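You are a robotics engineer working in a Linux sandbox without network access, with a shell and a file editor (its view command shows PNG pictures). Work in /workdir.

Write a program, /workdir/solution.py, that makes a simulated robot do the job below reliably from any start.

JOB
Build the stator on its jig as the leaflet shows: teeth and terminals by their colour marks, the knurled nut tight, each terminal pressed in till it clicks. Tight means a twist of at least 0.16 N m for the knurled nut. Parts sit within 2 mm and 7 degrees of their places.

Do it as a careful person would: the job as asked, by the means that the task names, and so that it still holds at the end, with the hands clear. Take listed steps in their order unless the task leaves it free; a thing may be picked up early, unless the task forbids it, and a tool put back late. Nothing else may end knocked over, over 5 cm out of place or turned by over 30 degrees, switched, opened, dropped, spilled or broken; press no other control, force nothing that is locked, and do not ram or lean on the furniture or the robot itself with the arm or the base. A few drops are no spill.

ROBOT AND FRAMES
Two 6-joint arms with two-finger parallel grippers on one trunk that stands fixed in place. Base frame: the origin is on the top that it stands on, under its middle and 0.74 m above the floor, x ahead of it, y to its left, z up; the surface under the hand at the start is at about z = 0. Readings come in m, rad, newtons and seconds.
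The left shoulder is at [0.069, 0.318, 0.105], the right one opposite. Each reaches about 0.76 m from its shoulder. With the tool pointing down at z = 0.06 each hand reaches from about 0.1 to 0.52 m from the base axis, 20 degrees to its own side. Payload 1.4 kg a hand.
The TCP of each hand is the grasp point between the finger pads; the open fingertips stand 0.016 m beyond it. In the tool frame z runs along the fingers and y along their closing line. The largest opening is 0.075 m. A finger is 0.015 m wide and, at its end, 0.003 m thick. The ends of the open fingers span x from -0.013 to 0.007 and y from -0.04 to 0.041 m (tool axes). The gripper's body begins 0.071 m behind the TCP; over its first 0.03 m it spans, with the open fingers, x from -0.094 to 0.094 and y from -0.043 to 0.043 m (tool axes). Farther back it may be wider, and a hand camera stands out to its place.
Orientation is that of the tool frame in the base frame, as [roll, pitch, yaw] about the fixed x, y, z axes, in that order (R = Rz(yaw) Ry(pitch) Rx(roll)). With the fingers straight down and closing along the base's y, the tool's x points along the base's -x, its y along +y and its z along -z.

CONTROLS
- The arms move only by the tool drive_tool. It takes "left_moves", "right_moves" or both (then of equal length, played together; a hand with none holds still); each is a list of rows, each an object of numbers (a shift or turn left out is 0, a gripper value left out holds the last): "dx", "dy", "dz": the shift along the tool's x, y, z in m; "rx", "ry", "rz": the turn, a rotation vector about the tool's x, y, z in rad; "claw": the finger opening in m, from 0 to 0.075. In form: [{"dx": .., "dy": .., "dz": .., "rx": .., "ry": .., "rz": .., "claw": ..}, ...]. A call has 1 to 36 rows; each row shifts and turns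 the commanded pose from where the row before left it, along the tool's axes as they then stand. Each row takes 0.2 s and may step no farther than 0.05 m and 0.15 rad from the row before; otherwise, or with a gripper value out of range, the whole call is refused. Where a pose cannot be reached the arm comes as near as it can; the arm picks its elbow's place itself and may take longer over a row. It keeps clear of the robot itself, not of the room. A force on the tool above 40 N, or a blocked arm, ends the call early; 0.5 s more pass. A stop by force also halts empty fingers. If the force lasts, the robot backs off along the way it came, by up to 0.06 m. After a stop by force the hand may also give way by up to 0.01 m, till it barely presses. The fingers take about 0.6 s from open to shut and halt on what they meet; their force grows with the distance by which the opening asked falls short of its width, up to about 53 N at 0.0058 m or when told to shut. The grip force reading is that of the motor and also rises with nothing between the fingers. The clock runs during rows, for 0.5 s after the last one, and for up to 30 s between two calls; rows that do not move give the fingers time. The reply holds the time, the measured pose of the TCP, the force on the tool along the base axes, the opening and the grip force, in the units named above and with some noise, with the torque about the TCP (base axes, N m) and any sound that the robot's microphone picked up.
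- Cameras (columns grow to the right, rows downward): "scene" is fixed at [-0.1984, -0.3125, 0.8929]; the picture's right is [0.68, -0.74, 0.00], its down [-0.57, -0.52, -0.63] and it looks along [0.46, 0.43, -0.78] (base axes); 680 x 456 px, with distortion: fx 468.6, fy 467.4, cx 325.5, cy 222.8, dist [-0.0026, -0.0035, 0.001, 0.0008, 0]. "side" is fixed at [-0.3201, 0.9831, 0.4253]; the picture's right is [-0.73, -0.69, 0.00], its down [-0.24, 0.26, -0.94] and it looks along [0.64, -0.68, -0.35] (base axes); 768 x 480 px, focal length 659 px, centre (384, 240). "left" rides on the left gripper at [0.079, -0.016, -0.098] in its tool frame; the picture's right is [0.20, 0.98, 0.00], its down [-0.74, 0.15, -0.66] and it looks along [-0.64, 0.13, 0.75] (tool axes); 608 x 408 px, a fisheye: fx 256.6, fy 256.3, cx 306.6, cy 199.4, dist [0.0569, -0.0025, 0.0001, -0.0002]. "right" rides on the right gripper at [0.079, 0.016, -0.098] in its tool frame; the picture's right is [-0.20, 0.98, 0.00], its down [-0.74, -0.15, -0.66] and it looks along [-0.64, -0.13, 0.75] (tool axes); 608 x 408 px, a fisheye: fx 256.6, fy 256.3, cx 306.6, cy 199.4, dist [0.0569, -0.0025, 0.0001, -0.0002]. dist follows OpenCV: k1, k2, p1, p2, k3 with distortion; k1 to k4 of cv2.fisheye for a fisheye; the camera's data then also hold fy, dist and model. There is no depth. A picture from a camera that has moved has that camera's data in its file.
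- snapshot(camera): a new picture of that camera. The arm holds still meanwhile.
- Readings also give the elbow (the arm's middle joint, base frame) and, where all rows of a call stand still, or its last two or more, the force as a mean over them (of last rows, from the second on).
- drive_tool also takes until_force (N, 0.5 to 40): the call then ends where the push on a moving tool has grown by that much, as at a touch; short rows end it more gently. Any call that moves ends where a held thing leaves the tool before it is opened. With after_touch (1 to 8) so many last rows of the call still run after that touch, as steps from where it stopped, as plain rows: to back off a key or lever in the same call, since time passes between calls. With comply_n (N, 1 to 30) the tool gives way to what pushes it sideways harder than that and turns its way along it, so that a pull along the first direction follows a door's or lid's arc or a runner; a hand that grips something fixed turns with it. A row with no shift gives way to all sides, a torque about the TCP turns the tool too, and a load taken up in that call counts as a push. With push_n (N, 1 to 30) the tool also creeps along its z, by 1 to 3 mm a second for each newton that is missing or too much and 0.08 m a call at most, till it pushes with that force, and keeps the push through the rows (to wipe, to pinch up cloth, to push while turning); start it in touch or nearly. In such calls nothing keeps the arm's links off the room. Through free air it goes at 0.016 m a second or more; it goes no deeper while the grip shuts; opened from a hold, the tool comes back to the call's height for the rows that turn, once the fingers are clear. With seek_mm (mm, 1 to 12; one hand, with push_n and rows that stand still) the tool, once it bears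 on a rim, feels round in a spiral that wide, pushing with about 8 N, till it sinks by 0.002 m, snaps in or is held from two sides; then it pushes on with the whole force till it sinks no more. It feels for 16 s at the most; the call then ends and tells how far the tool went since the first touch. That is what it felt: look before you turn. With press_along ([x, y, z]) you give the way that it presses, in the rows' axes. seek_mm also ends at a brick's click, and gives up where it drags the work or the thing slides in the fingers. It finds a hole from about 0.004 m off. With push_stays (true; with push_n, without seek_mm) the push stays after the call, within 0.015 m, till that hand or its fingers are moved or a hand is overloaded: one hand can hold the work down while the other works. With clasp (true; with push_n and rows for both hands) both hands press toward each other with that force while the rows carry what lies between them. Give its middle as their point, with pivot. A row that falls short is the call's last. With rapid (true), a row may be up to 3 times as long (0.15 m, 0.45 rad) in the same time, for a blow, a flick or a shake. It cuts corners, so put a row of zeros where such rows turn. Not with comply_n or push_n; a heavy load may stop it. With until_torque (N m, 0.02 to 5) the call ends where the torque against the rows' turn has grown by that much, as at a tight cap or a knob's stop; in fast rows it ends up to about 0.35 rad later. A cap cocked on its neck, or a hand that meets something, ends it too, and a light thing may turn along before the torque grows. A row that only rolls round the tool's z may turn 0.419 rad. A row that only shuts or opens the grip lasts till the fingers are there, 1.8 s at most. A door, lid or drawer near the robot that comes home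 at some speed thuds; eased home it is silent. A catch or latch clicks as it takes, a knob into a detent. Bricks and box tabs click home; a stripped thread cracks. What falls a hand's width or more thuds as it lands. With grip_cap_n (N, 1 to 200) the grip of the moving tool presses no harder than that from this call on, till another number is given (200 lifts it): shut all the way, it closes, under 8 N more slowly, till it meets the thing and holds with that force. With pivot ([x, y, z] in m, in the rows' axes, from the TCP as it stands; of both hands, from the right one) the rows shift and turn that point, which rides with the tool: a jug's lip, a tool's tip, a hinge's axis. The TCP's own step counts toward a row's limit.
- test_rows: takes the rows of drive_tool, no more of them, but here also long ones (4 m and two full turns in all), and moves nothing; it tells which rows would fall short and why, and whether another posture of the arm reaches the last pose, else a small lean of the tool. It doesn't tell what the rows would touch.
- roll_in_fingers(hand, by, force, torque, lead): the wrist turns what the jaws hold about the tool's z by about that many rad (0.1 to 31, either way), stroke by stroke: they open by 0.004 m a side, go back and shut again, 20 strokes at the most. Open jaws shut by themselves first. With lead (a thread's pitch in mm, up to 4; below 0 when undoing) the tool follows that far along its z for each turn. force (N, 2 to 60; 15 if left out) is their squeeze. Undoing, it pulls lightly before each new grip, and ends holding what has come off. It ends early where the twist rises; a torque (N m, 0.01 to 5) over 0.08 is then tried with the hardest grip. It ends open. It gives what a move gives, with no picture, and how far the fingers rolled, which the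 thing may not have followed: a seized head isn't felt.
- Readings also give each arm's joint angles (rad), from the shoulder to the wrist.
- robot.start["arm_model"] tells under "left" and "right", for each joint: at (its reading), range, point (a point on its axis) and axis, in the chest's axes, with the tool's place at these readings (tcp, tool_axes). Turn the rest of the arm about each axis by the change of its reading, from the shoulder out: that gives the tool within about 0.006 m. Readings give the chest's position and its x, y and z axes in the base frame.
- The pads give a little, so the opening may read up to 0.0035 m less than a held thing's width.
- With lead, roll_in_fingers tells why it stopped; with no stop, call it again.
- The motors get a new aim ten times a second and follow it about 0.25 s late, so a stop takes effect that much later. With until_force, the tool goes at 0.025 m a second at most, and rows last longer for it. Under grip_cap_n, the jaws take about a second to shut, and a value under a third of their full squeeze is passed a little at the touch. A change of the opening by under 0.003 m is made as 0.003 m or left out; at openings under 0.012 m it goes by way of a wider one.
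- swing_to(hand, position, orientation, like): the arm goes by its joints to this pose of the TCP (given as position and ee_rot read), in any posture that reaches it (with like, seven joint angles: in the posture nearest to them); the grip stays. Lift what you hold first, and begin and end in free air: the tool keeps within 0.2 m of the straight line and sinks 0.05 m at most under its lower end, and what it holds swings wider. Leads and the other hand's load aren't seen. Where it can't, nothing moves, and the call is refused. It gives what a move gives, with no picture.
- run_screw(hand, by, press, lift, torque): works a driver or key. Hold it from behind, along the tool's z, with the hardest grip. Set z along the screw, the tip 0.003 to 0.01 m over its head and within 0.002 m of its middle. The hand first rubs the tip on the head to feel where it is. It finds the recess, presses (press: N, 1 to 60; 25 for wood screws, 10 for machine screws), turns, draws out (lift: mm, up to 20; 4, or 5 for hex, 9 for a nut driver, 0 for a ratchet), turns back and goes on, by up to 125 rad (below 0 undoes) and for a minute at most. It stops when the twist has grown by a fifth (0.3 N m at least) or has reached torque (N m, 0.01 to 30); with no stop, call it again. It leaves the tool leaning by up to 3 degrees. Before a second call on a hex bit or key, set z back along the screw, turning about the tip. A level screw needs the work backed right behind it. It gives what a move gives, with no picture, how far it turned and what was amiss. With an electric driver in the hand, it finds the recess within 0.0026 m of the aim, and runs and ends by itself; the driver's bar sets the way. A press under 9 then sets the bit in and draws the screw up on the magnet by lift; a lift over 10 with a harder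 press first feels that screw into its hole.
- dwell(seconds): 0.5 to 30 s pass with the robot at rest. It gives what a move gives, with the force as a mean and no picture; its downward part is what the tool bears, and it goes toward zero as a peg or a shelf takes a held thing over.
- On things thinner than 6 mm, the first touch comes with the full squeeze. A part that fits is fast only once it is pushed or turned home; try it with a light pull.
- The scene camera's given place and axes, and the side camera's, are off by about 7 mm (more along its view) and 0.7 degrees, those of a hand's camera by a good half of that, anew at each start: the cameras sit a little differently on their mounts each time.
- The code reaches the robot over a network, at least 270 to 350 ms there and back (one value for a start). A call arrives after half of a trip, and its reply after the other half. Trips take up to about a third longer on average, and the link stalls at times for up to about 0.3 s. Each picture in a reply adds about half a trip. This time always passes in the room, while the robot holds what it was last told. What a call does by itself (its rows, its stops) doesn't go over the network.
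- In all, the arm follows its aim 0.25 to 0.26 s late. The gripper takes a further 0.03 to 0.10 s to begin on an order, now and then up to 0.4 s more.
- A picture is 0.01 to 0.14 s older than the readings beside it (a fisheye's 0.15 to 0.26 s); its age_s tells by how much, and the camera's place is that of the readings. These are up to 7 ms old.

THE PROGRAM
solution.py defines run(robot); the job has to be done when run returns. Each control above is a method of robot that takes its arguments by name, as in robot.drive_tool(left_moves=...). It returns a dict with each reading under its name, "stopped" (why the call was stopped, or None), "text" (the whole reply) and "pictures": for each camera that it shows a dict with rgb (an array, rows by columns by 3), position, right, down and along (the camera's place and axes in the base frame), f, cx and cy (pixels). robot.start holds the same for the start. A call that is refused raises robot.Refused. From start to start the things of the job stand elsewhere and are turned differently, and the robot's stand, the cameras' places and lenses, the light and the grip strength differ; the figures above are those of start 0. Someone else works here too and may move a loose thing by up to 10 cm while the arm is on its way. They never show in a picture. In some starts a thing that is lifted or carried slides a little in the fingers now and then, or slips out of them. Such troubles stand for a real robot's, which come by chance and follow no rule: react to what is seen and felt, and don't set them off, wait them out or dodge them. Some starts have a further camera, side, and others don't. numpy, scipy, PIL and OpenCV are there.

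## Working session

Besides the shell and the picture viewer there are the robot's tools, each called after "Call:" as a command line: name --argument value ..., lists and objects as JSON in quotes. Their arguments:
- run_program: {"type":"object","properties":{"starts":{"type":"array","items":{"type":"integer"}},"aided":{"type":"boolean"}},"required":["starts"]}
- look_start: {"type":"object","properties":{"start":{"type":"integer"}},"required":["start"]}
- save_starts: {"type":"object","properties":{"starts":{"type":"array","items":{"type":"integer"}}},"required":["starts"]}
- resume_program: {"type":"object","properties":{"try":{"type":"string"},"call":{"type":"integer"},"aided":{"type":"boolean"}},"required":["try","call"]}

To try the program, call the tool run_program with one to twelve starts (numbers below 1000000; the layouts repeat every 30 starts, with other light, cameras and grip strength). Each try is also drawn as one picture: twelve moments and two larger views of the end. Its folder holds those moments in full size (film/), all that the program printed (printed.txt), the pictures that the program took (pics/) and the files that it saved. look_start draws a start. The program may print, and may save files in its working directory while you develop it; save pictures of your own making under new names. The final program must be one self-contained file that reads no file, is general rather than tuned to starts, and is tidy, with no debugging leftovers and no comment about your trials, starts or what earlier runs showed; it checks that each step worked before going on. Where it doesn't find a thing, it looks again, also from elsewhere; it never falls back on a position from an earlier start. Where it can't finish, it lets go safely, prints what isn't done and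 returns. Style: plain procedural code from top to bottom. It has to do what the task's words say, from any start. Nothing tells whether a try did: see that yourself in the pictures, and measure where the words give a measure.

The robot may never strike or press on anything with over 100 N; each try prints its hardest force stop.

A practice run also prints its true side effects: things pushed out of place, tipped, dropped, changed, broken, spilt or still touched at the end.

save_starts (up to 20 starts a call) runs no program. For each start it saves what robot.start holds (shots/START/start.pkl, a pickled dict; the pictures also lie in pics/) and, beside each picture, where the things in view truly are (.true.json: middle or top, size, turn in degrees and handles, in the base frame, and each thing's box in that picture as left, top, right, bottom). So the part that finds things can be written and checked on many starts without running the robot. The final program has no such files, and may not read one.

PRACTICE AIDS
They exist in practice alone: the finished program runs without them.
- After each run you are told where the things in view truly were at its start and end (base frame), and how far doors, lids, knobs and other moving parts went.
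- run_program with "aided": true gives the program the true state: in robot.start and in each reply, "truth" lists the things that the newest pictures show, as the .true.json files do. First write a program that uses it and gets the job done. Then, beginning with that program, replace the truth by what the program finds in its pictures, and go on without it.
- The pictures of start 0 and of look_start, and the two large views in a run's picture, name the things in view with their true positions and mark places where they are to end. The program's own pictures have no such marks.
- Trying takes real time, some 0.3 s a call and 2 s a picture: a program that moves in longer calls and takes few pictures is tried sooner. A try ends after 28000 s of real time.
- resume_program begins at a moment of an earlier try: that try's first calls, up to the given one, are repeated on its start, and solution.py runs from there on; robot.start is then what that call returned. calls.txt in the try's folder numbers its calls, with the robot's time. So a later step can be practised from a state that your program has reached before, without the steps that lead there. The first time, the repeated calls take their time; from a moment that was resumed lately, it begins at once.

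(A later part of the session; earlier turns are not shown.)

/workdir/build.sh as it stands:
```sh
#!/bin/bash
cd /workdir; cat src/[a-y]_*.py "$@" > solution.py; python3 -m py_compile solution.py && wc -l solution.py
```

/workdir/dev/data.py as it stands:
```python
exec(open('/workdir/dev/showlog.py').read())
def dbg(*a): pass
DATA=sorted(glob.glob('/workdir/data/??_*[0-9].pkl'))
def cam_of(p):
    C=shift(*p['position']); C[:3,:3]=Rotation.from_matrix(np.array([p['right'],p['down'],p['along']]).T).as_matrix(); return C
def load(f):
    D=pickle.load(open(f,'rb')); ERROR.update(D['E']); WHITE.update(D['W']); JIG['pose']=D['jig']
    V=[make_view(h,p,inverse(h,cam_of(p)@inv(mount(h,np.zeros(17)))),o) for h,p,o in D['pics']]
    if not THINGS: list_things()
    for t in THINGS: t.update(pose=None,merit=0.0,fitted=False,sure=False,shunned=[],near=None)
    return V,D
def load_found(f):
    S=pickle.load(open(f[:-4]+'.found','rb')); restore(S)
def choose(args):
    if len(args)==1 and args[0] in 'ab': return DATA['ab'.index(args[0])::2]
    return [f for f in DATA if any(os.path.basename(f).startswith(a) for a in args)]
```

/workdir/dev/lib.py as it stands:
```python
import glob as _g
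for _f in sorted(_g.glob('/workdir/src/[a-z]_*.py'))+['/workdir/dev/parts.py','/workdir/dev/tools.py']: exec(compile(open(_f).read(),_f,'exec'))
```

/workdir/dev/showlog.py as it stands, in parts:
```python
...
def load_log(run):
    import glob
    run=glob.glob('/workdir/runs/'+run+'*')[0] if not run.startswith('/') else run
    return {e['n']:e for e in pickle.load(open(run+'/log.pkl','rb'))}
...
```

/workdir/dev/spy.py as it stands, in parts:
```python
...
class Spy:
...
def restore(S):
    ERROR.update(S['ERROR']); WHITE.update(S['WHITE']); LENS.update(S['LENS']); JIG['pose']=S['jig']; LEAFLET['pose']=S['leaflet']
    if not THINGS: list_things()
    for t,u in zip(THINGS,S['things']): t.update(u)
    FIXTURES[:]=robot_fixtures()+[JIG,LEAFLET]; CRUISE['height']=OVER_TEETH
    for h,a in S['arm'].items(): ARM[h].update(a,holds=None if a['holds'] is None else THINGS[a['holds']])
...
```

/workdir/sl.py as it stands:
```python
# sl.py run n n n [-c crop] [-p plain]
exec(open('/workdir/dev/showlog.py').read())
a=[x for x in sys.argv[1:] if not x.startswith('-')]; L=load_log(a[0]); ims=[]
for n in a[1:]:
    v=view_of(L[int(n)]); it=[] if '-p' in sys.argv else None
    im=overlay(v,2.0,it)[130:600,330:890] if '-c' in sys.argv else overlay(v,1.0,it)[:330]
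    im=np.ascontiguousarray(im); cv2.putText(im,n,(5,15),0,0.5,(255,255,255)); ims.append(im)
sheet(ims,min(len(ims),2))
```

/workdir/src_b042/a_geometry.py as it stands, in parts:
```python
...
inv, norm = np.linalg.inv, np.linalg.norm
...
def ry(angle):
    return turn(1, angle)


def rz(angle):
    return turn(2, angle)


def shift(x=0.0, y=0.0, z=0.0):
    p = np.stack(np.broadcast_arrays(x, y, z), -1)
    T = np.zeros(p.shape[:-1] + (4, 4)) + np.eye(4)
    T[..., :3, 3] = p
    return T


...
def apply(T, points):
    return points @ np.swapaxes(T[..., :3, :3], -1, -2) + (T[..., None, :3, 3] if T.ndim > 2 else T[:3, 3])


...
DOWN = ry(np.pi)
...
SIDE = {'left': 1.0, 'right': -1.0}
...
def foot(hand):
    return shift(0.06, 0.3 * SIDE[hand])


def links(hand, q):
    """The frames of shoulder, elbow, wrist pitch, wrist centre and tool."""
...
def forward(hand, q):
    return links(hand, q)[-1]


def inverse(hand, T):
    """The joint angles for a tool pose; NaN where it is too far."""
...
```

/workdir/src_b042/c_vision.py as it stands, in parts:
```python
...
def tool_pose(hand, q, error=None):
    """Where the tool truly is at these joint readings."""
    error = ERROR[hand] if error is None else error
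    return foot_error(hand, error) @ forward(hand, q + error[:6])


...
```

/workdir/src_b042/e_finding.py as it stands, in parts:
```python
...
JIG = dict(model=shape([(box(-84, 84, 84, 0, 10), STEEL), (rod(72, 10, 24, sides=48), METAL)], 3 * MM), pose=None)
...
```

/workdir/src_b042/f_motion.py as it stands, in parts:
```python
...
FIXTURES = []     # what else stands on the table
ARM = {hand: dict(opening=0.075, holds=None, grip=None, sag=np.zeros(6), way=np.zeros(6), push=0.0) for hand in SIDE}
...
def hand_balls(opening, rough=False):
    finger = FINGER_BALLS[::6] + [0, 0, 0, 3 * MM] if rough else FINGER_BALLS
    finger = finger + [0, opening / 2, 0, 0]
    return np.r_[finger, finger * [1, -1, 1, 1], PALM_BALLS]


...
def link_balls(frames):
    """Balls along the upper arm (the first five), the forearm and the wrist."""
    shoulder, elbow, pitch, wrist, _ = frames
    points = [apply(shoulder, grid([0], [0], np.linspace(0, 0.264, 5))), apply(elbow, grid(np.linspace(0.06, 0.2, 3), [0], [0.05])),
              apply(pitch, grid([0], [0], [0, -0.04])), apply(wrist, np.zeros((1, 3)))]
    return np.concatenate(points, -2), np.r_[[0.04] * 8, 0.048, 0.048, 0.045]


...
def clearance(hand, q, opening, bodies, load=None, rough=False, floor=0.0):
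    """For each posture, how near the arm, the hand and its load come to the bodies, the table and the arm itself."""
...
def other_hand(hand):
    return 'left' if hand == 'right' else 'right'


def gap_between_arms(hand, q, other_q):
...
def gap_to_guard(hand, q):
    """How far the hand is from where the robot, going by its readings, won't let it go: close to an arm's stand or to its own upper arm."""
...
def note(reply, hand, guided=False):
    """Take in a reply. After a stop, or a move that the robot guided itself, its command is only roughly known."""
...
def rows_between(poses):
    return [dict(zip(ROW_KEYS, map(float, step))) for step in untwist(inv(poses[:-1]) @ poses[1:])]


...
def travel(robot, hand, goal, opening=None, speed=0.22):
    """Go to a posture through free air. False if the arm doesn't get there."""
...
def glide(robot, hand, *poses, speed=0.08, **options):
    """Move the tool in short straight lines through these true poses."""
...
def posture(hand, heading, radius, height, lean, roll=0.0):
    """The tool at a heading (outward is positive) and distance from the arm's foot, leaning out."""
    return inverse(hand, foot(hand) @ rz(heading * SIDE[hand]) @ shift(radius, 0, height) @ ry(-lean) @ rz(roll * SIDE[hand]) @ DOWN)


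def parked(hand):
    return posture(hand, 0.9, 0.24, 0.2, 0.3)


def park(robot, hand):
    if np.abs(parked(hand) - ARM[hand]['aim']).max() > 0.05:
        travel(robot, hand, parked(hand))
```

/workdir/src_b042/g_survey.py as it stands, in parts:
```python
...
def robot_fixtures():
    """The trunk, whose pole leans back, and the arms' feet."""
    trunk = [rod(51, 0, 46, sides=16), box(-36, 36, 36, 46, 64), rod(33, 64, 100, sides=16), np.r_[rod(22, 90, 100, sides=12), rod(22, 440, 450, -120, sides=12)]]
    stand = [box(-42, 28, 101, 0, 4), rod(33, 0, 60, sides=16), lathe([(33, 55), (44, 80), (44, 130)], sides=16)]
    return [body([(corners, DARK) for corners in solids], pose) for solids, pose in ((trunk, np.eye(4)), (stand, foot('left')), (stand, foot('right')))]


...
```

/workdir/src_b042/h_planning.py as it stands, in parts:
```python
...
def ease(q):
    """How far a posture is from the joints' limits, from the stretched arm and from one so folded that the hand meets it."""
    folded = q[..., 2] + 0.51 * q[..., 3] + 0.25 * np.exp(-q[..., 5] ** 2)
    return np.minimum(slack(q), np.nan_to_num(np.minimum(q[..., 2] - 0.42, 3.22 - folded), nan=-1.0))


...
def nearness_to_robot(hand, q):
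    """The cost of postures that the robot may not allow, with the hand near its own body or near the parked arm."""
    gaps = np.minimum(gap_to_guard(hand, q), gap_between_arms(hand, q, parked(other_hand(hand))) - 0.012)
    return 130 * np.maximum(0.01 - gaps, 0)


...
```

```bash
cd /workdir; cat src/j_building.py src/k_nut.py
```

```text
# ---------------------------------------------------------------- building in

BOARD_PLACE = shift(z=0.0767)
NUT_SEAT = shift(z=0.0153)    # on the board
PITCH, THREAD = 1.25 * MM, 7.5 * MM
BESIDE_SOCKET = shift(-0.03, 0, 0.02)


def in_hand(hand, view):
    return [(ARM[hand]['holds']['model'], view['tool'] @ ARM[hand]['grip'])] if ARM[hand]['holds'] else []


def locate(hand, view, goal):
    """A goal as this picture shows it, going by the jig's marks."""
    seen, support = fit(MARK_SPOTS, JIG['pose'], [view], [0.002, 0.002, 0.002, 0.006, 0.006, 0.008], goal, built_in() + in_hand(hand, view))
    dbg('locate', support, mm(inv(goal) @ seen @ inv(JIG['pose']) @ goal))
    return seen @ inv(JIG['pose']) @ goal if support > 0.15 else goal


def work_in(robot, hand, goal, rim, lean, aside):
    """Bring the held thing down to its goal: leaning, so that one edge dips in first, then sideways, and then upright.
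    rim: the height at which it meets its counterpart. aside: where it begins. Gives how high it stays above the goal."""
    def height():
        return (inv(goal) @ held(hand))[2, 3]

    grip, lean = ARM[hand]['grip'], twist([0, 0, 0, -lean[1], lean[0], 0])
    home_in(robot, hand, goal @ shift(*aside, rim + 0.005) @ lean @ inv(grip), speed=0.03, point=grip[:3, 3])
    for along in (0.0, 0.004, 0.008):
        carry(robot, hand, goal @ shift(*aside - along * unit(aside), rim - 0.0035) @ lean, speed=0.015, touching=True)
        dbg('   rim', mm(inv(goal @ shift(z=rim)) @ held(hand)), ARM[hand]['reply'][hand + '_ft_force'])
        if height() < rim - 0.0018:
            break
    else:
        return rim
    for z in np.linspace(rim, -0.0035, 2 + int(rim / 0.012))[1:]:
        carry(robot, hand, goal @ shift(z=z), speed=0.02, touching=True)
        dbg('   at', round(z * 1e3, 1), mm(inv(goal) @ held(hand)), ARM[hand]['reply'][hand + '_ft_force'])
        if height() > max(z + 0.006, 0.003):
            break
    return height()


def fit_tooth(robot, hand, goal):
    beside = [(inv(goal) @ pose)[1, 3] for _, pose in built_in() if norm(pose[:3, 3] - goal[:3, 3]) < 0.025]
    for attempt in range(6):
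        view = look(robot, hand)
        if not regard_load(hand, view, 0.5) and not attempt:
            return False
        seen = locate(hand, view, goal)
        if not attempt:
            carry(robot, hand, seen @ shift(0.02, 0, 0.015), seen @ shift(0.004, 0, 0.015), speed=0.04)
        toward = np.array([1.0, (-1 if sum(beside) > 0.01 else 1) * (-1) ** (attempt // 2) * (0.5 if len(beside) > 1 else 0.85)])
        if work_in(robot, hand, seen, 0.0086, 0.06 * toward, -toward * MM) < 0.0035:
            return True
        carry(robot, hand, shift(z=0.005) @ held(hand), seen @ shift(0.002, 0, 0.015), speed=0.03)
    return False


def fit_round(robot, hand, goal, rim, lean, aside, find=locate, seated=0.0035):
    """Slide a round part into or over its counterpart; aside is below 0 for one that goes inside."""
    for attempt in range(6):
        view = look(robot, hand)
        regard_load(hand, view)
        seen = find(hand, view, goal)
        if not attempt:
            home_in(robot, hand, seen @ shift(z=rim + 0.018) @ inv(ARM[hand]['grip']), 2 * MM, point=ARM[hand]['grip'][:3, 3])
            view = look(robot, hand)
            regard_load(hand, view)
            seen = find(hand, view, goal)
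        toward = (rz(attempt * 2.4) @ inv(goal) @ foot(hand))[:2, 3]
        if work_in(robot, hand, seen, rim, -lean * unit(toward), -aside * unit(toward)) < seated:
            return True
        carry(robot, hand, shift(z=0.005) @ held(hand), seen @ shift(z=rim + 0.008), speed=0.03)
    return False


def part_named(name):
    return next(t for t in THINGS if t['name'] == name)


def fit_sleeve(robot, hand, goal):
    return fit_round(robot, hand, goal, 0.0396, 0.025, 1 * MM)


def fit_mandrel(robot, hand, goal):
    return fit_round(robot, hand, goal, 0.0396, 0.035, -1 * MM)


def fit_board(robot, hand, goal):
    return fit_round(robot, hand, goal, 0.013, 0.04, 0.5 * MM)


def regard_board(hand, view, unsure_height=0.0003):
    """Measure the board against the jig's marks. Gives its place and its pose as this picture shows them."""
    board, home = part_named('board'), JIG['pose'] @ BOARD_PLACE
    place = locate(hand, view, home)
    turned = place @ inv(home) @ board['pose'] @ rz(around(72))
    guess = turned[(agreement(board['model'], turned, [view])[0] + 0.03 * np.eye(72)[0]).argmax()]
    others = [(model, place @ inv(home) @ pose) for model, pose in built_in(board)] + in_hand(hand, view)
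    seen, support = fit(board['model'], guess, [view], [0.0015, 0.0015, unsure_height, 0.001, 0.001, 0.04], guess, others)
    dbg('board', support, mm(inv(place) @ seen), truths())
    if support < 0.15:
        return place, place @ inv(home) @ board['pose']
    moved = home @ twist(untwist(inv(place) @ seen) * [1, 1, 0, 0, 0, 1]) @ inv(board['pose'])
    for thing in THINGS:
        if thing['fitted'] and thing['kind'] in ('board', 'nut', 'terminal'):
            thing['pose'] = moved @ thing['pose']
    return place, seen


def locate_on_board(hand, view, goal):
    """A goal on the stud or in a socket, as this picture shows the board."""
    board = regard_board(hand, view, 0.002)[1]
    return shift(*(board @ spot_on_board(ARM[hand]['holds']) - goal)[:3, 3]) @ goal


def spot_on_board(thing):
    return NUT_SEAT @ shift(z=THREAD) if thing['kind'] == 'nut' else SOCKETS[thing['colour']] @ shift(z=0.0035)


def fit_nut(robot, hand, goal):
    return fit_round(robot, hand, goal, 0.0065, 0.04, 0.5 * MM, locate_on_board)


def press_home(robot, hand, seat):
    """Lower the held terminal till it meets something, and press it till it clicks. False if it doesn't."""
    def height():
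        return (inv(seat) @ held(hand))[2, 3]

    grip = ARM[hand]['grip']
    home_in(robot, hand, seat @ shift(z=0.017) @ inv(grip), speed=0.03, point=grip[:3, 3])
    SOUNDS.clear()
    for z in np.arange(0.011, -0.012, -0.003):
        carry(robot, hand, seat @ shift(z=z), speed=0.02, touching=True)
        dbg('   at', z, mm(inv(seat) @ held(hand)), ARM[hand]['reply'][hand + '_ft_force'], SOUNDS[-1])
        if height() > z + 0.006:
            break
    for push in (5, 10, 15, 20, 25):
        if not any('snap' in sound for sound in SOUNDS):
            carry(robot, hand, seat @ shift(z=height() - 2 * MM), speed=0.02, touching=True, push=push)
            dbg('   press', push, mm(inv(seat) @ held(hand)), ARM[hand]['reply'][hand + '_ft_force'], SOUNDS[-1])
    carry(robot, hand, seat @ shift(z=height()), speed=0.02, touching=True)
    return any('snap' in sound for sound in SOUNDS)


def fit_terminal(robot, hand, goal):
    """The held terminal is looked at beside its socket, which has the same colour."""
    for aside in np.array([[0, 0], [1, 0], [-1, 0], [0, 0.8], [0, -0.8]]) * 1.8 * MM:
        view = look(robot, hand)
        regard_load(hand, view, 0.0)
        seen = locate_on_board(hand, view, goal)
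        carry(robot, hand, seen @ BESIDE_SOCKET, seen @ shift(z=0.02), speed=0.04)
        seen = locate_on_board(hand, look(robot, hand), goal) @ shift(*aside)
        dbg('over socket', truths((ARM[hand]['holds']['name'], 'board')))
        if press_home(robot, hand, seen):
            return True
        carry(robot, hand, seen @ shift(z=0.02), seen @ BESIDE_SOCKET, speed=0.03)
    return False


def looks_seated(hand, view, thing):
    """Whether a picture shows a built-in part in its place, or shows too little of that place to tell."""
    if thing['kind'] in ('board', 'nut', 'terminal'):
        seen = regard_board(hand, view)[1] @ inv(part_named('board')['pose']) @ thing['pose']
    else:
        seen = locate(hand, view, thing['pose'])
    others = [(model, seen @ inv(thing['pose']) @ pose) for model, pose in built_in(thing)]
    pose, support = fit(thing['model'], seen, [view], [0.001, 0.001, 0.002, 0.02, 0.02, 0.02], seen, others)
    (share,), (shown,) = agreement(thing['model'], pose[None], [view])
    off = untwist(inv(seen) @ pose)
    dbg('SITS', thing['name'], support, share, shown, mm(inv(seen) @ pose), truth_near(thing))
    return shown < 60 or (support > 0.15 and share > 0.25 and norm(off[:3]) < 0.0045 and norm(off[3:5]) < 0.08)


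def sits_well(robot, hand, thing):
    """Look whether a part that has just been let go stands in its place; in doubt, again from higher up."""
    if looks_seated(hand, look(robot, hand), thing):
        return True
    rise(robot, hand)
    return looks_seated(hand, look(robot, hand), thing)




# ---------------------------------------------------------------- tightening the nut

STROKE = 1.7    # how far the hand turns to either side
NUT_OPENING = 0.04
NUT_HOLD = pinch(shift(z=0.0204)[None], [8], 0.0105, 0.0292)[0]['tool']


def round_nut(hand, seat, angle):
    """The tool's pose at the nut, turned clockwise by this angle from its middle position."""
    return shift(*seat[:3, 3]) @ rz(np.arctan2(*(inv(foot(hand)) @ seat)[[1, 0], 3]) - angle) @ NUT_HOLD


def board_error():
    """How far the board lies from its place, and how far it is turned."""
    off = untwist(inv(JIG['pose'] @ BOARD_PLACE) @ part_named('board')['pose'])
    return norm(off[:2]), off[5]


def swivel(robot, hand, angle, **options):
    """Turn the hand about the nut to this angle."""
    arm = ARM[hand]
    angles = np.linspace(arm['swivel'], angle, 2 + int(abs(angle - arm['swivel']) / 0.12))[1:]
    arm['swivel'] = angle
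    return drive(robot, hand, joints_for(hand, round_nut(hand, arm['seat'], angles)), **options)


def hover_over_nut(robot, hand, angle):
    """Bring the open hand over the nut and measure the board."""
    go_to(robot, hand, shift(z=HOVER) @ round_nut(hand, part_named('board')['pose'] @ NUT_SEAT, angle), NUT_OPENING)
    ARM[hand].update(seat=regard_board(hand, look(robot, hand), 0.001)[1] @ NUT_SEAT, swivel=angle)


def grip_nut(robot, hand, angle):
    """Take the nut with the hand at this angle. Gives how high it stands over its seat."""
    arm, nut = ARM[hand], part_named('nut')
    if angle == arm['swivel']:
        glide(robot, hand, round_nut(hand, arm['seat'], angle), speed=0.04)
    else:
        swivel(robot, hand, angle)
    view = look(robot, hand)
    seat = regard_board(hand, view)[1] @ NUT_SEAT
    over = inv(part_named('board')['pose'] @ NUT_SEAT) @ nut['pose']
    seen, support = fit(nut['model'], seat @ shift(z=over[2, 3]), [view], [0.0005, 0.0005, 0.002, 0, 0, 0])
    dbg('nut', support, mm(inv(seat) @ seen))
    if support < 0.15 and nut['turned'] < 2 * np.pi:
        lose(nut)
        raise Mishap('the nut is not on its stud')
    height = (inv(seat) @ seen)[2, 3]
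    nut['pose'], arm['seat'] = part_named('board')['pose'] @ NUT_SEAT @ shift(z=height), seen @ shift(z=-height)
    home_in(robot, hand, round_nut(hand, arm['seat'], angle), 1.2 * MM)
    set_opening(robot, hand, 0.0)
    arm.update(holds=nut, grip=inv(here(hand)) @ arm['seat'] @ shift(z=height))
    return height


def release_nut(robot, hand):
    drive(robot, hand, ARM[hand]['aim'][None], touching=True)
    drive(robot, hand, ARM[hand]['joints'][None], touching=True)
    ARM[hand]['holds'] = None
    set_opening(robot, hand, NUT_OPENING)


def turned_since(angle):
    """How far the board has gone clockwise since it had this turn."""
    return np.angle(np.exp(1j * (angle - board_error()[1])))


def run_down(robot, hand):
    """Screw the nut down to just short of its seat, and take it anew. A push keeps the loose mandrel from turning along."""
    nut, before = part_named('nut'), board_error()[1]
    for _ in range(24):
        height = grip_nut(robot, hand, -STROKE)
        to_go = max(THREAD / PITCH * 2 * np.pi - 0.4 - nut['turned'], (height - 1.5 * MM) / PITCH * 2 * np.pi)
        if to_go < 0.01 or (turned_since(before) > 0.15 and height < 1.5 * MM):
            return
        before, stroke = board_error()[1], min(to_go, 2 * STROKE)
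        swivel(robot, hand, stroke - STROKE, touching=True, push=15.0)
        nut['turned'] += stroke
        release_nut(robot, hand)
    raise Mishap("the nut doesn't run down")


def draw_up(robot, hand):
    """Turn the gripped nut on under a firm push, till the mandrel's friction on the jig has given way and the board has followed
    for a good while. That takes 0.0085 N m for each newton that the mandrel bears. False if the stroke ends first."""
    arm, before = ARM[hand], board_error()[1]
    for angle in np.linspace(-STROKE, STROKE, 4)[1:]:
        reply = swivel(robot, hand, angle, touching=True, push=31.0)
        regard_board(hand, look(robot, hand))
        dbg('   draw', angle, reply[hand + '_ft_force'], reply[hand + '_moment'][2], mm(inv(round_nut(hand, arm['seat'], angle)) @ here(hand)))
        tight = 0.8 < turned_since(before) % (2 * np.pi) < 4.0 and reply[hand + '_ft_force'][2] > 18
        if tight:
            break
    slid = min(0.0, (here(hand) - round_nut(hand, arm['seat'], angle))[2, 3] + 0.005)    # the pads slide down the nut under the push
    arm['seat'] = shift(z=slid) @ arm['seat']
    arm['aim'] = joints_for(hand, round_nut(hand, arm['seat'], angle))
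    return tight


def board_is_true(within):
    """Whether no socket of the board is farther than this from its place."""
    aside, turned = board_error()
    return aside + 0.035 * abs(turned) < within


def true_board(robot, hand):
    """With the tight nut in the fingers, turn and shift the board to its place, easing the mandrel's weight off the jig. Then let go."""
    arm = ARM[hand]
    drive(robot, hand, arm['aim'][None], touching=True)
    swivel(robot, hand, np.clip(arm['swivel'] + board_error()[1], -STROKE, STROKE), touching=True)
    for _ in range(6):
        place, seen = regard_board(hand, look(robot, hand))
        if board_is_true(0.7 * MM) or abs(board_error()[1]) > 0.15:
            break
        off = untwist(inv(seen) @ place) * [1, 1, 0, 0, 0, 1]
        glide(robot, hand, seen @ twist(off) @ inv(seen) @ tool_pose(hand, arm['aim']), speed=0.02, touching=True, push=-2.0)
    release_nut(robot, hand)
    rise(robot, hand)


def nut_hand():
    return 'left' if JIG['pose'][1, 3] > 0 else 'right'


def tighten_nut(robot):
    hand, nut = nut_hand(), part_named('nut')
    hover_over_nut(robot, hand, -STROKE)
    run_down(robot, hand)
    checkpoint('run down')
    nut['tight'] = draw_up(robot, hand)
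    if not nut['tight']:
        raise Mishap('the nut is not tight yet')
    true_board(robot, hand)
    checkpoint('tight')


def align_board(robot, within):
    """Look at the board from over the nut, the fingers between the terminals, and set it true by the nut till it is."""
    hand = nut_hand()
    for attempt in range(5):
        if attempt:
            grip_nut(robot, hand, ARM[hand]['swivel'])
            true_board(robot, hand)
        angles = np.linspace(-1.0, 1.0, 21) - board_error()[1] / 2
        postures = joints_for(hand, round_nut(hand, part_named('board')['pose'] @ NUT_SEAT, angles))
        terminals = [t for t in THINGS if t['fitted'] and t['kind'] == 'terminal']
        gaps = clearance(hand, postures, NUT_OPENING, terminals).clip(max=0.004) - 0.001 * np.abs(angles - angles[10])
        hover_over_nut(robot, hand, angles[np.nanargmax(gaps)])
        dbg('ALIGN', board_error(), np.nanmax(gaps))
        if board_is_true(within + 0.15 * MM * attempt):
            return True
    return False
```

```bash
cd /workdir; ./show.sh 042_start76 1027 1075 200 | sed 's/hand out of reach, approached as far as the arm can//' | head -60; echo ....; ./show.sh 042_start36 985 1040 200 | sed 's/hand out of reach, approached as far as the arm can//' | grep -v "locate\|board\|press" | head -50; cat show.sh
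```

```text
[1028]   call drive_tool right {} t 2044.4 F [-0.3, -0.2, 0.3] w 0.011 {'right ': 'row 1 (row 1: the arm would meet the other arm; short by 0.019 m a
[1028]    travel right 1.8 (23.0 14.2 -8.2 | -1.0 -2.4 2.5) [ 2.  2.  2. -4. -1.  1.]
[1028] MISHAP the right hand doesn't get to its place
[1030]   call drive_tool right {} t 2046.7 F [0.5, 0.1, -0.7] w 0.011 {'right ': 'row 1 (row 1: the arm would meet the other arm; short by 0.021 m an
[1030]    travel right 0.1 (-322.3 125.2 224.3 | -8.9 57.3 -108.7) [ 2.  2.  2. -4. -1.  1.]
[1032]   call drive_tool right {} t 2048.8 F [0.8, -1.3, -0.4] w 0.011 {'right ': 'row 1 (row 1: the arm would meet the other arm; short by 0.018 m a
[1032]    travel right 0.1 (-322.2 124.9 224.2 | -8.9 57.3 -108.7) [ 2.  2.  2. -4. -1.  1.]
[1034]   call drive_tool right {} t 2050.9 F [0.6, -0.2, -1.2] w 0.011 {'right ': 'row 1 (row 1: the arm would meet the other arm; short by 0.018 m a
[1034]    travel right 0.1 (-321.5 124.6 224.0 | -9.0 57.5 -108.7) [ 2.  2.  2. -4. -1.  1.]
[1034] MISHAP the right hand doesn't get to its place
[1036]   call drive_tool right {} t 2053.2 F [1.0, -1.1, -0.8] w 0.011 {'right ': 'row 1 (row 1: the arm would meet the other arm; short by 0.017 m a
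[1036]    travel right 0.0 (-321.3 124.6 223.4 | -9.2 57.6 -108.7) [ 2.  2.  2. -4. -1.  1.]
[1038]   call drive_tool right {} t 2055.3 F [-0.5, -2.6, -1.5] w 0.011 {'right ': 'row 1 (row 1: the arm would meet the other arm; short by 0.017 m 
[1038]    travel right 0.0 (-322.8 124.2 221.8 | -9.2 57.6 -108.7) [ 2.  2.  2. -4. -1.  1.]
[1040]   call drive_tool right {} t 2057.4 F [0.3, -0.8, -0.9] w 0.011 {'right ': 'row 1 (row 1: the arm would meet the other arm; short by 0.019 m a
[1040]    travel right 0.2 (-322.8 124.5 221.2 | -9.4 57.5 -108.7) [ 2.  2.  2. -4. -1.  1.]
[1040] MISHAP the right hand doesn't get to its place
[1042]   call drive_tool right {} t 2059.7 F [-0.2, -1.8, -1.4] w 0.011 {'right ': 'row 1 (row 1: the arm would meet the other arm; short by 0.017 m 
[1042]    travel right 0.2 (-323.1 124.7 220.3 | -9.5 57.7 -108.7) [ 2.  2.  2. -4. -1.  1.]
[1044]   call drive_tool right {} t 2061.8 F [-0.7, 0.1, -0.6] w 0.011 {'right ': 'row 1 (row 1: the arm would meet the other arm; short by 0.019 m a
[1044]    travel right 0.3 (-322.7 124.8 220.0 | -9.6 57.8 -108.7) [ 2.  2.  2. -4. -1.  1.]
[1046]   call drive_tool right {} t 2063.9 F [-0.1, 0.5, -0.5] w 0.011 {'right ': 'row 1 (row 1: the arm would meet the other arm; short by 0.018 m a
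[1046]    travel right 0.3 (-322.2 124.4 220.0 | -9.6 57.9 -108.7) [ 2.  2.  2. -4. -1.  1.]
[1046] MISHAP the right hand doesn't get to its place
[1048]   call drive_tool right {} t 2066.2 F [-0.8, -0.9, -1.4] w 0.011 {'right ': 'row 1 (row 1: the arm would meet the other arm; short by 0.017 m 
[1048]    travel right 0.3 (-322.3 124.5 219.5 | -9.9 58.0 -108.8) [ 2.  2.  2. -4. -1.  1.]
[1050]   call drive_tool right {} t 2068.3 F [0.6, -1.5, -1.3] w 0.011 {'right ': 'row 1 (row 1: the arm would meet the other arm; short by 0.017 m a
[1050]    travel right 0.3 (-323.5 124.6 217.8 | -9.9 58.0 -108.8) [ 2.  2.  2. -4. -1.  1.]
[1052]   call drive_tool right {} t 2070.4 F [0.2, -0.1, -0.2] w 0.011 {'right ': 'row 1 (row 1: the arm would meet the other arm; short by 0.019 m a
[1052]    travel right 0.4 (-323.4 124.5 217.5 | -9.9 58.0 -108.7) [ 2.  2.  2. -4. -1.  1.]
[1052] MISHAP the right hand doesn't get to its place
[1054]   call drive_tool right {} t 2072.8 F [-0.1, 0.1, -0.4] w 0.011 {'right ': 'row 1 (row 1: the arm would meet the other arm; short by 0.018 m a
[1054]    travel right 0.4 (-322.8 124.5 217.6 | -10.0 58.1 -108.8) [ 2.  2.  2. -4. -1.  1.]
[1056]   call drive_tool right {} t 2074.9 F [0.1, -1.5, 0.2] w 0.011 {'right ': 'row 1 (row 1: the arm would meet the other arm; short by 0.018 m an
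[1056]    travel right 0.4 (-324.1 124.5 216.1 | -10.0 58.1 -108.8) [ 2.  2.  2. -4. -1.  1.]
[1058]   call drive_tool right {} t 2076.9 F [0.0, -0.6, 0.0] w 0.011 {'right ': 'row 1 (row 1: the arm would meet the other arm; short by 0.019 m an
[1058]    travel right 0.5 (-323.9 124.5 215.9 | -10.1 58.2 -108.7) [ 2.  2.  2. -4. -1.  1.]
[1058] MISHAP the right hand doesn't get to its place
[1060]   call drive_tool right {} t 2079.2 F [-0.5, 0.5, -1.0] w 0.011 {'right ': 'row 1 (row 1: the arm would meet the other arm; short by 0.019 m a
[1060]    travel right 0.5 (-323.4 124.4 216.0 | -10.3 58.3 -108.7) [ 2.  2.  2. -4. -1.  1.]
[1062]   call drive_tool right {} t 2081.3 F [-0.1, -0.4, -1.0] w 0.011 {'right ': 'row 1 (row 1: the arm would meet the other arm; short by 0.019 m 
[1062]    travel right 0.5 (-323.2 124.4 215.8 | -10.3 58.2 -108.8) [ 2.  2.  2. -4. -1.  1.]
[1064]   call drive_tool right {} t 2083.4 F [-0.8, -0.9, -0.8] w 0.011 {'right ': 'row 1 (row 1: the arm would meet the other arm; short by 0.017 m 
[1064]    travel right 0.5 (-323.4 124.4 214.7 | -10.5 58.4 -108.8) [ 2.  2.  2. -4. -1.  1.]
[1064] MISHAP the right hand doesn't get to its place
[1066]   call drive_tool right {} t 2085.7 F [0.4, -1.6, -1.6] w 0.011 {'right ': 'row 1 (row 1: the arm would meet the other arm; short by 0.017 m a
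[1066]    travel right 0.5 (-324.7 124.2 213.3 | -10.5 58.5 -108.7) [ 2.  2.  2. -4. -1.  1.]
[1068]   call drive_tool right {} t 2087.8 F [-0.3, -0.9, -1.3] w 0.011 {'right ': 'row 1 (row 1: the arm would meet the other arm; short by 0.019 m 
[1068]    travel right 0.7 (-324.4 124.1 213.0 | -10.7 58.4 -108.7) [ 2.  2.  2. -4. -1.  1.]
[1070]   call drive_tool right {} t 2089.9 F [0.1, -1.3, -0.2] w 0.011 {'right ': 'row 1 (row 1: the arm would meet the other arm; short by 0.017 m a
[1070]    travel right 0.7 (-325.6 124.3 211.7 | -10.8 58.5 -108.7) [ 2.  2.  2. -4. -1.  1.]
[1070] MISHAP the right hand doesn't get to its place
[1072]   call drive_tool right {} t 2092.2 F [-0.5, 1.0, 0.5] w 0.011 {'right ': 'row 1 (row 1: the arm would meet the other arm; short by 0.02 m and
[1072]    travel right 0.8 (-325.4 124.3 211.7 | -10.8 58.5 -108.7) [ 2.  2.  2. -4. -1.  1.]
[1074]   call drive_tool right {} t 2094.2 F [0.3, 1.0, 0.2] w 0.011 {'right ': 'row 1 (row 1: the arm would meet the other arm; short by 0.019 m and
[1074]    travel right 0.8 (-325.4 124.3 211.7 | -10.8 58.5 -108.7) [ 2.  2.  2. -4. -1.  1.]
....
[985] load 0 [0.49 0.6 ] [0.87 0.92] (-0.0 -0.0 -0.0 | -0.0 -0.0 0.0)
[986]   call drive_tool left {} t 1879.8 F [-2.5, 1.3, 2.5] w 0.01 {'left ': 'row 1 (row 1: the arm would meet the other arm; short by 0.004 m and 0.
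[988]   call drive_tool left {} t 1881.6 F [-2.0, 0.7, 2.6] w 0.01 {'left ': 'row 1 (row 1: the arm would meet the other arm; short by 0.003 m and 0.
[988]    home [-18.    8.8 -38.6]
[989]   call drive_tool left {} t 1882.7 F [-1.6, 1.8, 2.5] w 0.01 {'left ': 'row 1 (row 1: the arm would meet the other arm; short by 0.005 m and 0.
[989]    home [-18.    8.8 -38.6]
[990]   call drive_tool left {} t 1883.8 F [-3.0, 1.5, 2.9] w 0.01 {'left ': 'row 1 (row 1: the arm would meet the other arm; short by 0.004 m and 0.
[990]    home [-18.    8.8 -38.6]
[991]   call drive_tool left {} t 1884.9 F [-2.2, 1.5, 1.8] w 0.01 {'left ': 'row 1 (row 1: the arm would meet the other arm; short by 0.003 m and 0.
[991]    at 0.011 (-19.8 2.9 -21.6 | 3.2 5.1 -1.7) [-2.2, 1.5, 1.8] 
[992]   call drive_tool left {} t 1886.0 F [-1.8, 1.7, 2.7] w 0.01 {'left ': 'row 1 (row 1: the arm would meet the other arm; short by 0.004 m and 0.
[992]    at 0.008 (-19.8 2.9 -21.6 | 3.2 5.1 -1.7) [-1.8, 1.7, 2.7] 
[993]   call drive_tool left {} t 1887.0 F [-2.3, 0.8, 2.8] w 0.01 {'left ': 'row 1 (row 1: the arm would meet the other arm; short by 0.003 m and 0.
[993]    at 0.005 (-19.8 2.9 -21.6 | 3.2 5.1 -1.7) [-2.3, 0.8, 2.8] 
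[994]   call drive_tool left {} t 1888.1 F [-1.2, 0.5, 2.1] w 0.01 {'left ': 'row 1 (row 1: the arm would meet the other arm; short by 0.004 m and 0.
[994]    at 0.002 (-19.8 2.9 -21.6 | 3.2 5.1 -1.7) [-1.2, 0.5, 2.1] 
[995]   call drive_tool left {} t 1889.2 F [-2.0, 1.5, 3.1] w 0.01 {'left ': 'row 1 (row 1: the arm would meet the other arm; short by 0.004 m and 0.
[995]    at -0.001 (-19.8 2.9 -21.6 | 3.2 5.1 -1.7) [-2.0, 1.5, 3.1] 
[996]   call drive_tool left {} t 1890.5 F [-1.9, 1.6, 3.4] w 0.01 {'left ': 'row 2 (row 2: the arm would meet the other arm; short by 0.004 m and 0.
[996]    at -0.004 (-19.7 2.9 -21.6 | 3.2 5.1 -1.7) [-1.9, 1.6, 3.4] 
[997]   call drive_tool left {} t 1891.6 F [-1.7, 0.9, 1.9] w 0.01 {'left ': 'row 1 (row 1: the arm would meet the other arm; short by 0.004 m and 0.
[997]    at -0.007 (-19.7 2.9 -21.6 | 3.2 5.1 -1.7) [-1.7, 0.9, 1.9] 
[998]   call drive_tool left {} t 1892.7 F [-1.8, 1.9, 1.6] w 0.01 {'left ': 'row 1 (row 1: the arm would meet the other arm; short by 0.003 m and 0.
[998]    at -0.01 (-19.7 2.8 -21.6 | 3.2 5.1 -1.7) [-1.8, 1.9, 1.6] 
[999]   call drive_tool left {} t 1893.8 F [-2.3, -0.5, 3.2] w 0.01 {'left ': "row 1 (row 1: the arm would meet the robot's body; short by 0.019 m an
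[1000]   call drive_tool left {} t 1894.9 F [-1.8, -0.3, 3.9] w 0.01 {'left ': "row 1 (row 1: the arm would meet the robot's body; short by 0.029 m a
[1001]   call drive_tool left {} t 1896.0 F [-1.7, -0.5, 3.5] w 0.01 {'left ': "row 1 (row 1: the arm would meet the robot's body; short by 0.03 m an
[1002]   call drive_tool left {} t 1897.1 F [-2.0, 0.0, 2.9] w 0.01 {'left ': "row 1 (row 1: the arm would meet the robot's body; short by 0.032 m an
[1003]   call drive_tool left {} t 1898.2 F [-2.2, -1.1, 3.3] w 0.01 {'left ': "row 1 (row 1: the arm would meet the robot's body; short by 0.031 m a
[1004]   call drive_tool left {} t 1899.3 F [-2.8, 0.0, 3.5] w 0.01 {'left ': "row 1 (row 1: the arm would meet the robot's body; short by 0.008 m an
[1005]   call drive_tool left {} t 1900.3 F [-1.7, 0.4, 2.4] w 0.01 {'left ': 'row 1 (row 1: the arm would meet the other arm; short by 0.004 m and 0
[1005] MISHAP the red terminal doesn't go in
[1006]   call drive_tool left {} t 1901.4 F [-2.0, -0.4, 3.2] w 0.01 {'left ': 'row 1 (row 1: the arm would meet the other arm; short by 0.005 m and 
[1007]   call drive_tool left {} t 1903.2 F [-2.2, -0.9, 2.9] w 0.01 {'left ': 'row 1 (row 1: the arm would meet the other arm; short by 0.021 m and 
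[1007]    travel left 1.0 (195.6 -282.1 -232.6 | -3.3 38.6 -136.3) [ -3. -16.  12.  -2.   1.  -1.]
[1008]   call drive_tool left {} t 1904.7 F [-3.0, -0.5, 3.3] w 0.01 {'left ': 'row 1 (row 1: the arm would meet the other arm; short by 0.019 m and 
[1008]    travel left 1.0 (195.6 -282.1 -232.6 | -3.3 38.6 -136.3) [ -3. -16.  12.  -2.   1.  -1.]
[1009]   call drive_tool left {} t 1906.2 F [-1.5, -0.5, 2.7] w 0.01 {'left ': 'row 1 (row 1: the arm would meet the other arm; short by 0.021 m and 
[1009]    travel left 1.0 (195.6 -282.1 -232.6 | -3.3 38.6 -136.3) [ -3. -16.  12.  -2.   1.  -1.]
[1009] MISHAP the left hand doesn't get to its place
[1010]   call drive_tool left {} t 1907.3 F [-2.6, -0.2, 2.8] w 0.01 {'left ': 'row 1 (row 1: the arm would meet the other arm; short by 0.005 m and 
[1011]   call drive_tool left {} t 1909.0 F [-1.5, 0.1, 2.7] w 0.01 {'left ': 'row 1 (row 1: the arm would meet the other arm; short by 0.021 m and 0
[1011]    travel left 1.0 (195.6 -282.1 -232.6 | -3.3 38.6 -136.3) [ -3. -16.  12.  -2.   1.  -1.]
[1012]   call drive_tool left {} t 1910.6 F [-2.0, 1.2, 3.4] w 0.01 {'left ': 'row 1 (row 1: the arm would meet the other arm; short by 0.022 m and 0
[1012]    travel left 1.0 (195.6 -282.1 -232.6 | -3.3 38.6 -136.3) [ -3. -16.  12.  -2.   1.  -1.]
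[1013]   call drive_tool left {} t 1912.2 F [-1.3, -1.1, 2.5] w 0.01 {'left ': 'row 1 (row 1: the arm would meet the other arm; short by 0.022 m and 
[1013]    travel left 1.0 (195.6 -282.1 -232.6 | -3.4 38.7 -136.3) [ -3. -16.  12.  -2.   1.  -1.]
[1013] MISHAP the left hand doesn't get to its place
[1014]   call drive_tool left {} t 1913.3 F [-2.2, 0.0, 2.9] w 0.01 {'left ': 'row 1 (row 1: the arm would meet the other arm; short by 0.004 m and 0
[1015]   call drive_tool left {} t 1915.0 F [-1.5, 0.0, 2.5] w 0.01 {'left ': 'row 1 (row 1: the arm would meet the other arm; short by 0.021 m and 0
#!/bin/bash
awk -v a=$2 -v b=$3 '{n=substr($1,2)+0; if(n>=a&&n<=b)print}' /workdir/runs/$1/debug.txt | sed 's/np.float64//g; s/array//g' | cut -c1-${4:-200}
```

```bash
cd /workdir; export OMP_NUM_THREADS=1 OPENBLAS_NUM_THREADS=1; cat > t84.py <<'EOF'
exec(open('dev/showlog.py').read())
for run,h in (('042_start76','right'),('042_start36','left')):
    S=pickle.load(open('runs/'+run+'/servo.pkl','rb')); L=load_log(run); e=L[max(L)]; restore(e['state'])
    Q=np.array([s[5] for s in S if s[0]==h]); o=other_hand(h); qo=[s[5] for s in S if s[0]==o][-1]
    print(run,'parked',qo.round(2),parked(o).round(2))
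    for q in Q[[-1,-60]] if h=='right' else Q[[-1,-110,-125,-150,-160]]:
        fr=links(h,q[None]); B=hand_balls(0.01,True); P=np.r_[apply(fr[-1],B[:,:3])[0],link_balls(fr)[0][0]]; R=np.r_[B[:,3],link_balls(fr)[1]]
        fo=links(o,qo[None]); A,r=link_balls(fo); D=norm(P[:,None]-A[0],axis=-1)-R[:,None]-r; i,j=np.unravel_index(D.argmin(),D.shape)
        print(q.round(2),fr[-1][0,:3,3].round(3),'z',fr[-1][0,:3,2].round(2),'between',gap_between_arms(h,q[None],qo).round(3),'guard',gap_to_guard(h,q[None]).round(3),'near',nearness_to_robot(h,q[None]).round(2),'ball',i-(len(B)-13),P[i].round(3),j,A[0,j].round(3),D.min().round(3))
EOF
python3 t84.py; python3 sl.py 042_start76 997 >/dev/null
```

```text
042_start76 parked [-0.92 -0.17  1.67  1.34  1.57 -0.02] [-0.9  -0.19  1.68  1.35  1.57  0.  ]
[-0.9  -0.19  1.69  1.34  1.57  0.  ] [ 0.21  -0.487  0.2  ] z [ 0.19 -0.23 -0.95] between [0.481] guard [0.035] near [0.] ball 17 [ 0.041 -0.276  0.364] 4 [0.045 0.281 0.365] 0.477
[ 1.49  0.72  0.95  1.2   2.16 -1.91] [0.229 0.198 0.158] z [ 0.57  0.18 -0.8 ] between [0.046] guard [0.035] near [0.] ball 0 [0.117 0.203 0.174] 1 [0.065 0.307 0.17 ] 0.054
042_start36 parked [-0.89 -0.21  1.7   1.35  1.58  0.01] [-0.9  -0.19  1.68  1.35  1.57  0.  ]
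[-0.88 -0.17  1.68  1.34  1.59  0.02] [0.213 0.489 0.199] z [ 0.17  0.24 -0.96] between [0.475] guard [0.035] near [0.] ball 17 [0.044 0.28  0.365] 4 [ 0.038 -0.274  0.363] 0.474
[ 1.6   0.77  1.17  0.99  2.23 -1.93] [ 0.181 -0.21   0.09 ] z [ 0.61 -0.18 -0.77] between [0.011] guard [-0.006] near [2.14] ball 8 [ 0.118 -0.22   0.14 ] 1 [ 0.064 -0.305  0.17 ] 0.042
[ 1.6   0.77  1.17  0.99  2.24 -1.93] [ 0.181 -0.209  0.09 ] z [ 0.61 -0.18 -0.77] between [0.012] guard [-0.006] near [2.13] ball 8 [ 0.118 -0.219  0.139] 1 [ 0.064 -0.305  0.17 ] 0.043
[ 1.61  0.79  1.16  1.03  2.21 -1.9 ] [ 0.171 -0.207  0.078] z [ 0.59 -0.16 -0.79] between [0.011] guard [-0.011] near [2.74] ball 8 [ 0.109 -0.218  0.129] 1 [ 0.064 -0.305  0.17 ] 0.043
[ 1.61  0.78  1.17  1.03  2.21 -1.9 ] [ 0.171 -0.205  0.078] z [ 0.59 -0.15 -0.79] between [0.013] guard [-0.01] near [2.58] ball 8 [ 0.109 -0.217  0.129] 1 [ 0.064 -0.305  0.17 ] 0.044
```

View /workdir/runs/042_start76/film.png

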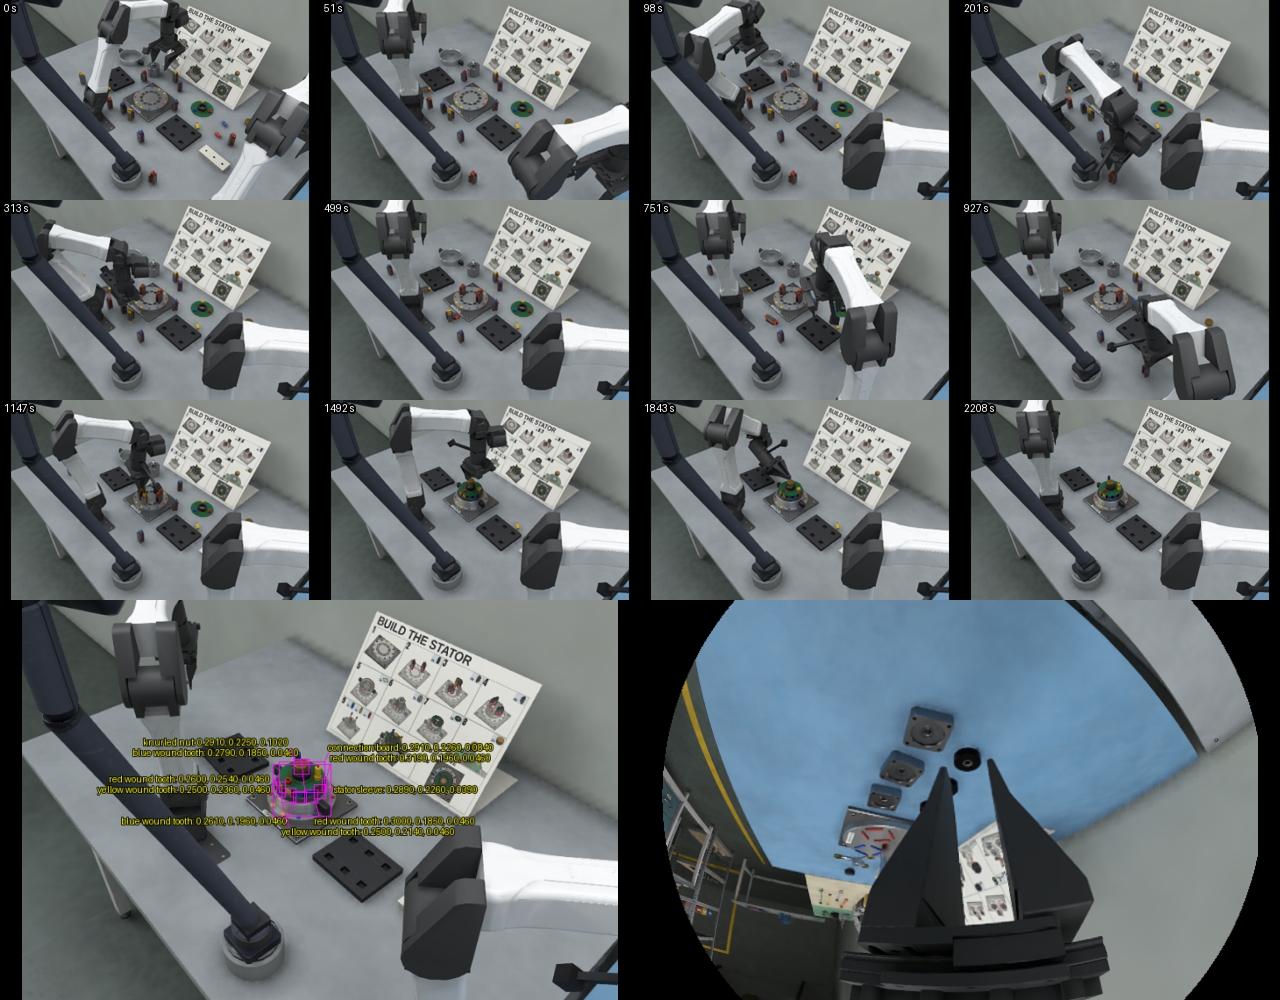

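```bash
cd /workdir; cat > dev/main_probe.py <<'EOF'
def run(robot):
    robot=Spy(robot); out=[]
    try:
        FIXTURES[:]=robot_fixtures()
        for hand in SIDE: note(robot.start,hand,guided=True)
        for hand in SIDE:
            glide(robot, hand, tool_pose(hand, posture(hand, -ARM[hand]['aim'][0], 0.24, 0.19, 0.2)), speed=0.15, opening=0.02)
        rng=np.random.default_rng(0); t0=time.time()
        for hand,pk,count in (('left',(0.9,0.24,0.2,0.3),700),('right',(0.9,0.24,0.2,0.3),400),('left',(1.3,0.3,0.2,0.4),500)):
            o=other_hand(hand); park(robot,hand); travel(robot,o,posture(o,*pk)); base=foot(o); qo=ARM[o]['joints']
            N=300000
            r=rng.uniform(0.06,0.26,N); a=rng.uniform(-0.6,1.5,N)*SIDE[hand]
            T=base@shift(r*np.cos(a),r*np.sin(a),rng.uniform(0.008,0.17,N))@rz(rng.uniform(0,7,N))@ry(np.radians(58)*np.sqrt(rng.random(N)))@DOWN@rz(rng.uniform(0,7,N))
            S=shift(0.05*np.cos(a),0.05*np.sin(a)+0.02*SIDE[hand],0.01)@T
            q,qs=inverse(hand,T),inverse(hand,S)
            ok=(ease(q)>0.0)&(ease(qs)>0.0)
            q,qs=q[ok][:8000],qs[ok][:8000]
            g=gap_between_arms(hand,q,qo)
            ok=(clearance(hand,q,0.03,FIXTURES,rough=True,floor=-0.006)>0)&(g>0)&(g<0.075)&(gap_to_guard(hand,q)>0.006)
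            q,qs=q[ok][:count],qs[ok][:count]
            dbg(hand,len(q))
            todo=list(range(len(q)))
            while todo:
                chain=[todo.pop(0)]
                while todo and len(chain)<7:
                    chain.append(todo.pop(int(norm(q[todo]-q[chain[-1]],axis=1).argmin())))
                mid=qs[chain[0]]*[0.5,1,1,1,1,1]
                P=np.r_[[ARM[hand]['sent']],np.linspace(ARM[hand]['sent'],mid,5)[1:],np.linspace(mid,qs[chain[0]],4)[1:-1],[x for i in chain for x in (qs[i],q[i],qs[i])]]
                try: text=robot.r.test_rows(**{hand+'_moves':rows_between(forward(hand,P))})['text']
                except robot.Refused as e: dbg('refused',e); continue
                out.append((hand,P[1:],text,qo))
                if time.time()-t0>900: break
            dbg('done',time.time()-t0)
    except Exception:
        import traceback; dbg(traceback.format_exc())
    pickle.dump(out,open('probe.pkl','wb'))
EOF
./build.sh dev/spy.py dev/main_probe.py; python3 - <<'EOF'
exec(open('dev/data.py').read())
import collections
D=collections.defaultdict(list)
for f in {os.path.basename(f)[:2]:f for f in DATA}.values():
    load_found(f); D[tuple((JIG['pose'][:2,3]/0.025).round()*0.025)].append((os.path.basename(f)[:2],JIG['pose'][:2,3].round(3).tolist()))
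for k in sorted(D): print(D[k])
EOF
```

```text
2354 solution.py
[('06', [0.238, -0.224])]
[('07', [0.276, -0.179]), ('15', [0.284, -0.183]), ('24', [0.28, -0.174])]
[('22', [0.283, -0.073])]
[('02', [0.283, 0.031]), ('03', [0.284, 0.026]), ('08', [0.274, 0.021]), ('17', [0.287, 0.023]), ('21', [0.286, 0.024])]
[('18', [0.284, 0.126]), ('20', [0.275, 0.125])]
[('01', [0.276, 0.232]), ('09', [0.276, 0.226]), ('10', [0.284, 0.227]), ('12', [0.283, 0.226]), ('25', [0.286, 0.227]), ('27', [0.287, 0.232])]
[('04', [0.295, -0.168]), ('05', [0.288, -0.183]), ('19', [0.29, -0.174]), ('23', [0.292, -0.174]), ('29', [0.289, -0.178])]
[('14', [0.294, -0.067])]
[('11', [0.294, -0.021])]
[('13', [0.289, 0.026])]
[('28', [0.294, 0.121])]
[('00', [0.295, 0.232]), ('16', [0.294, 0.219]), ('26', [0.297, 0.222])]
```

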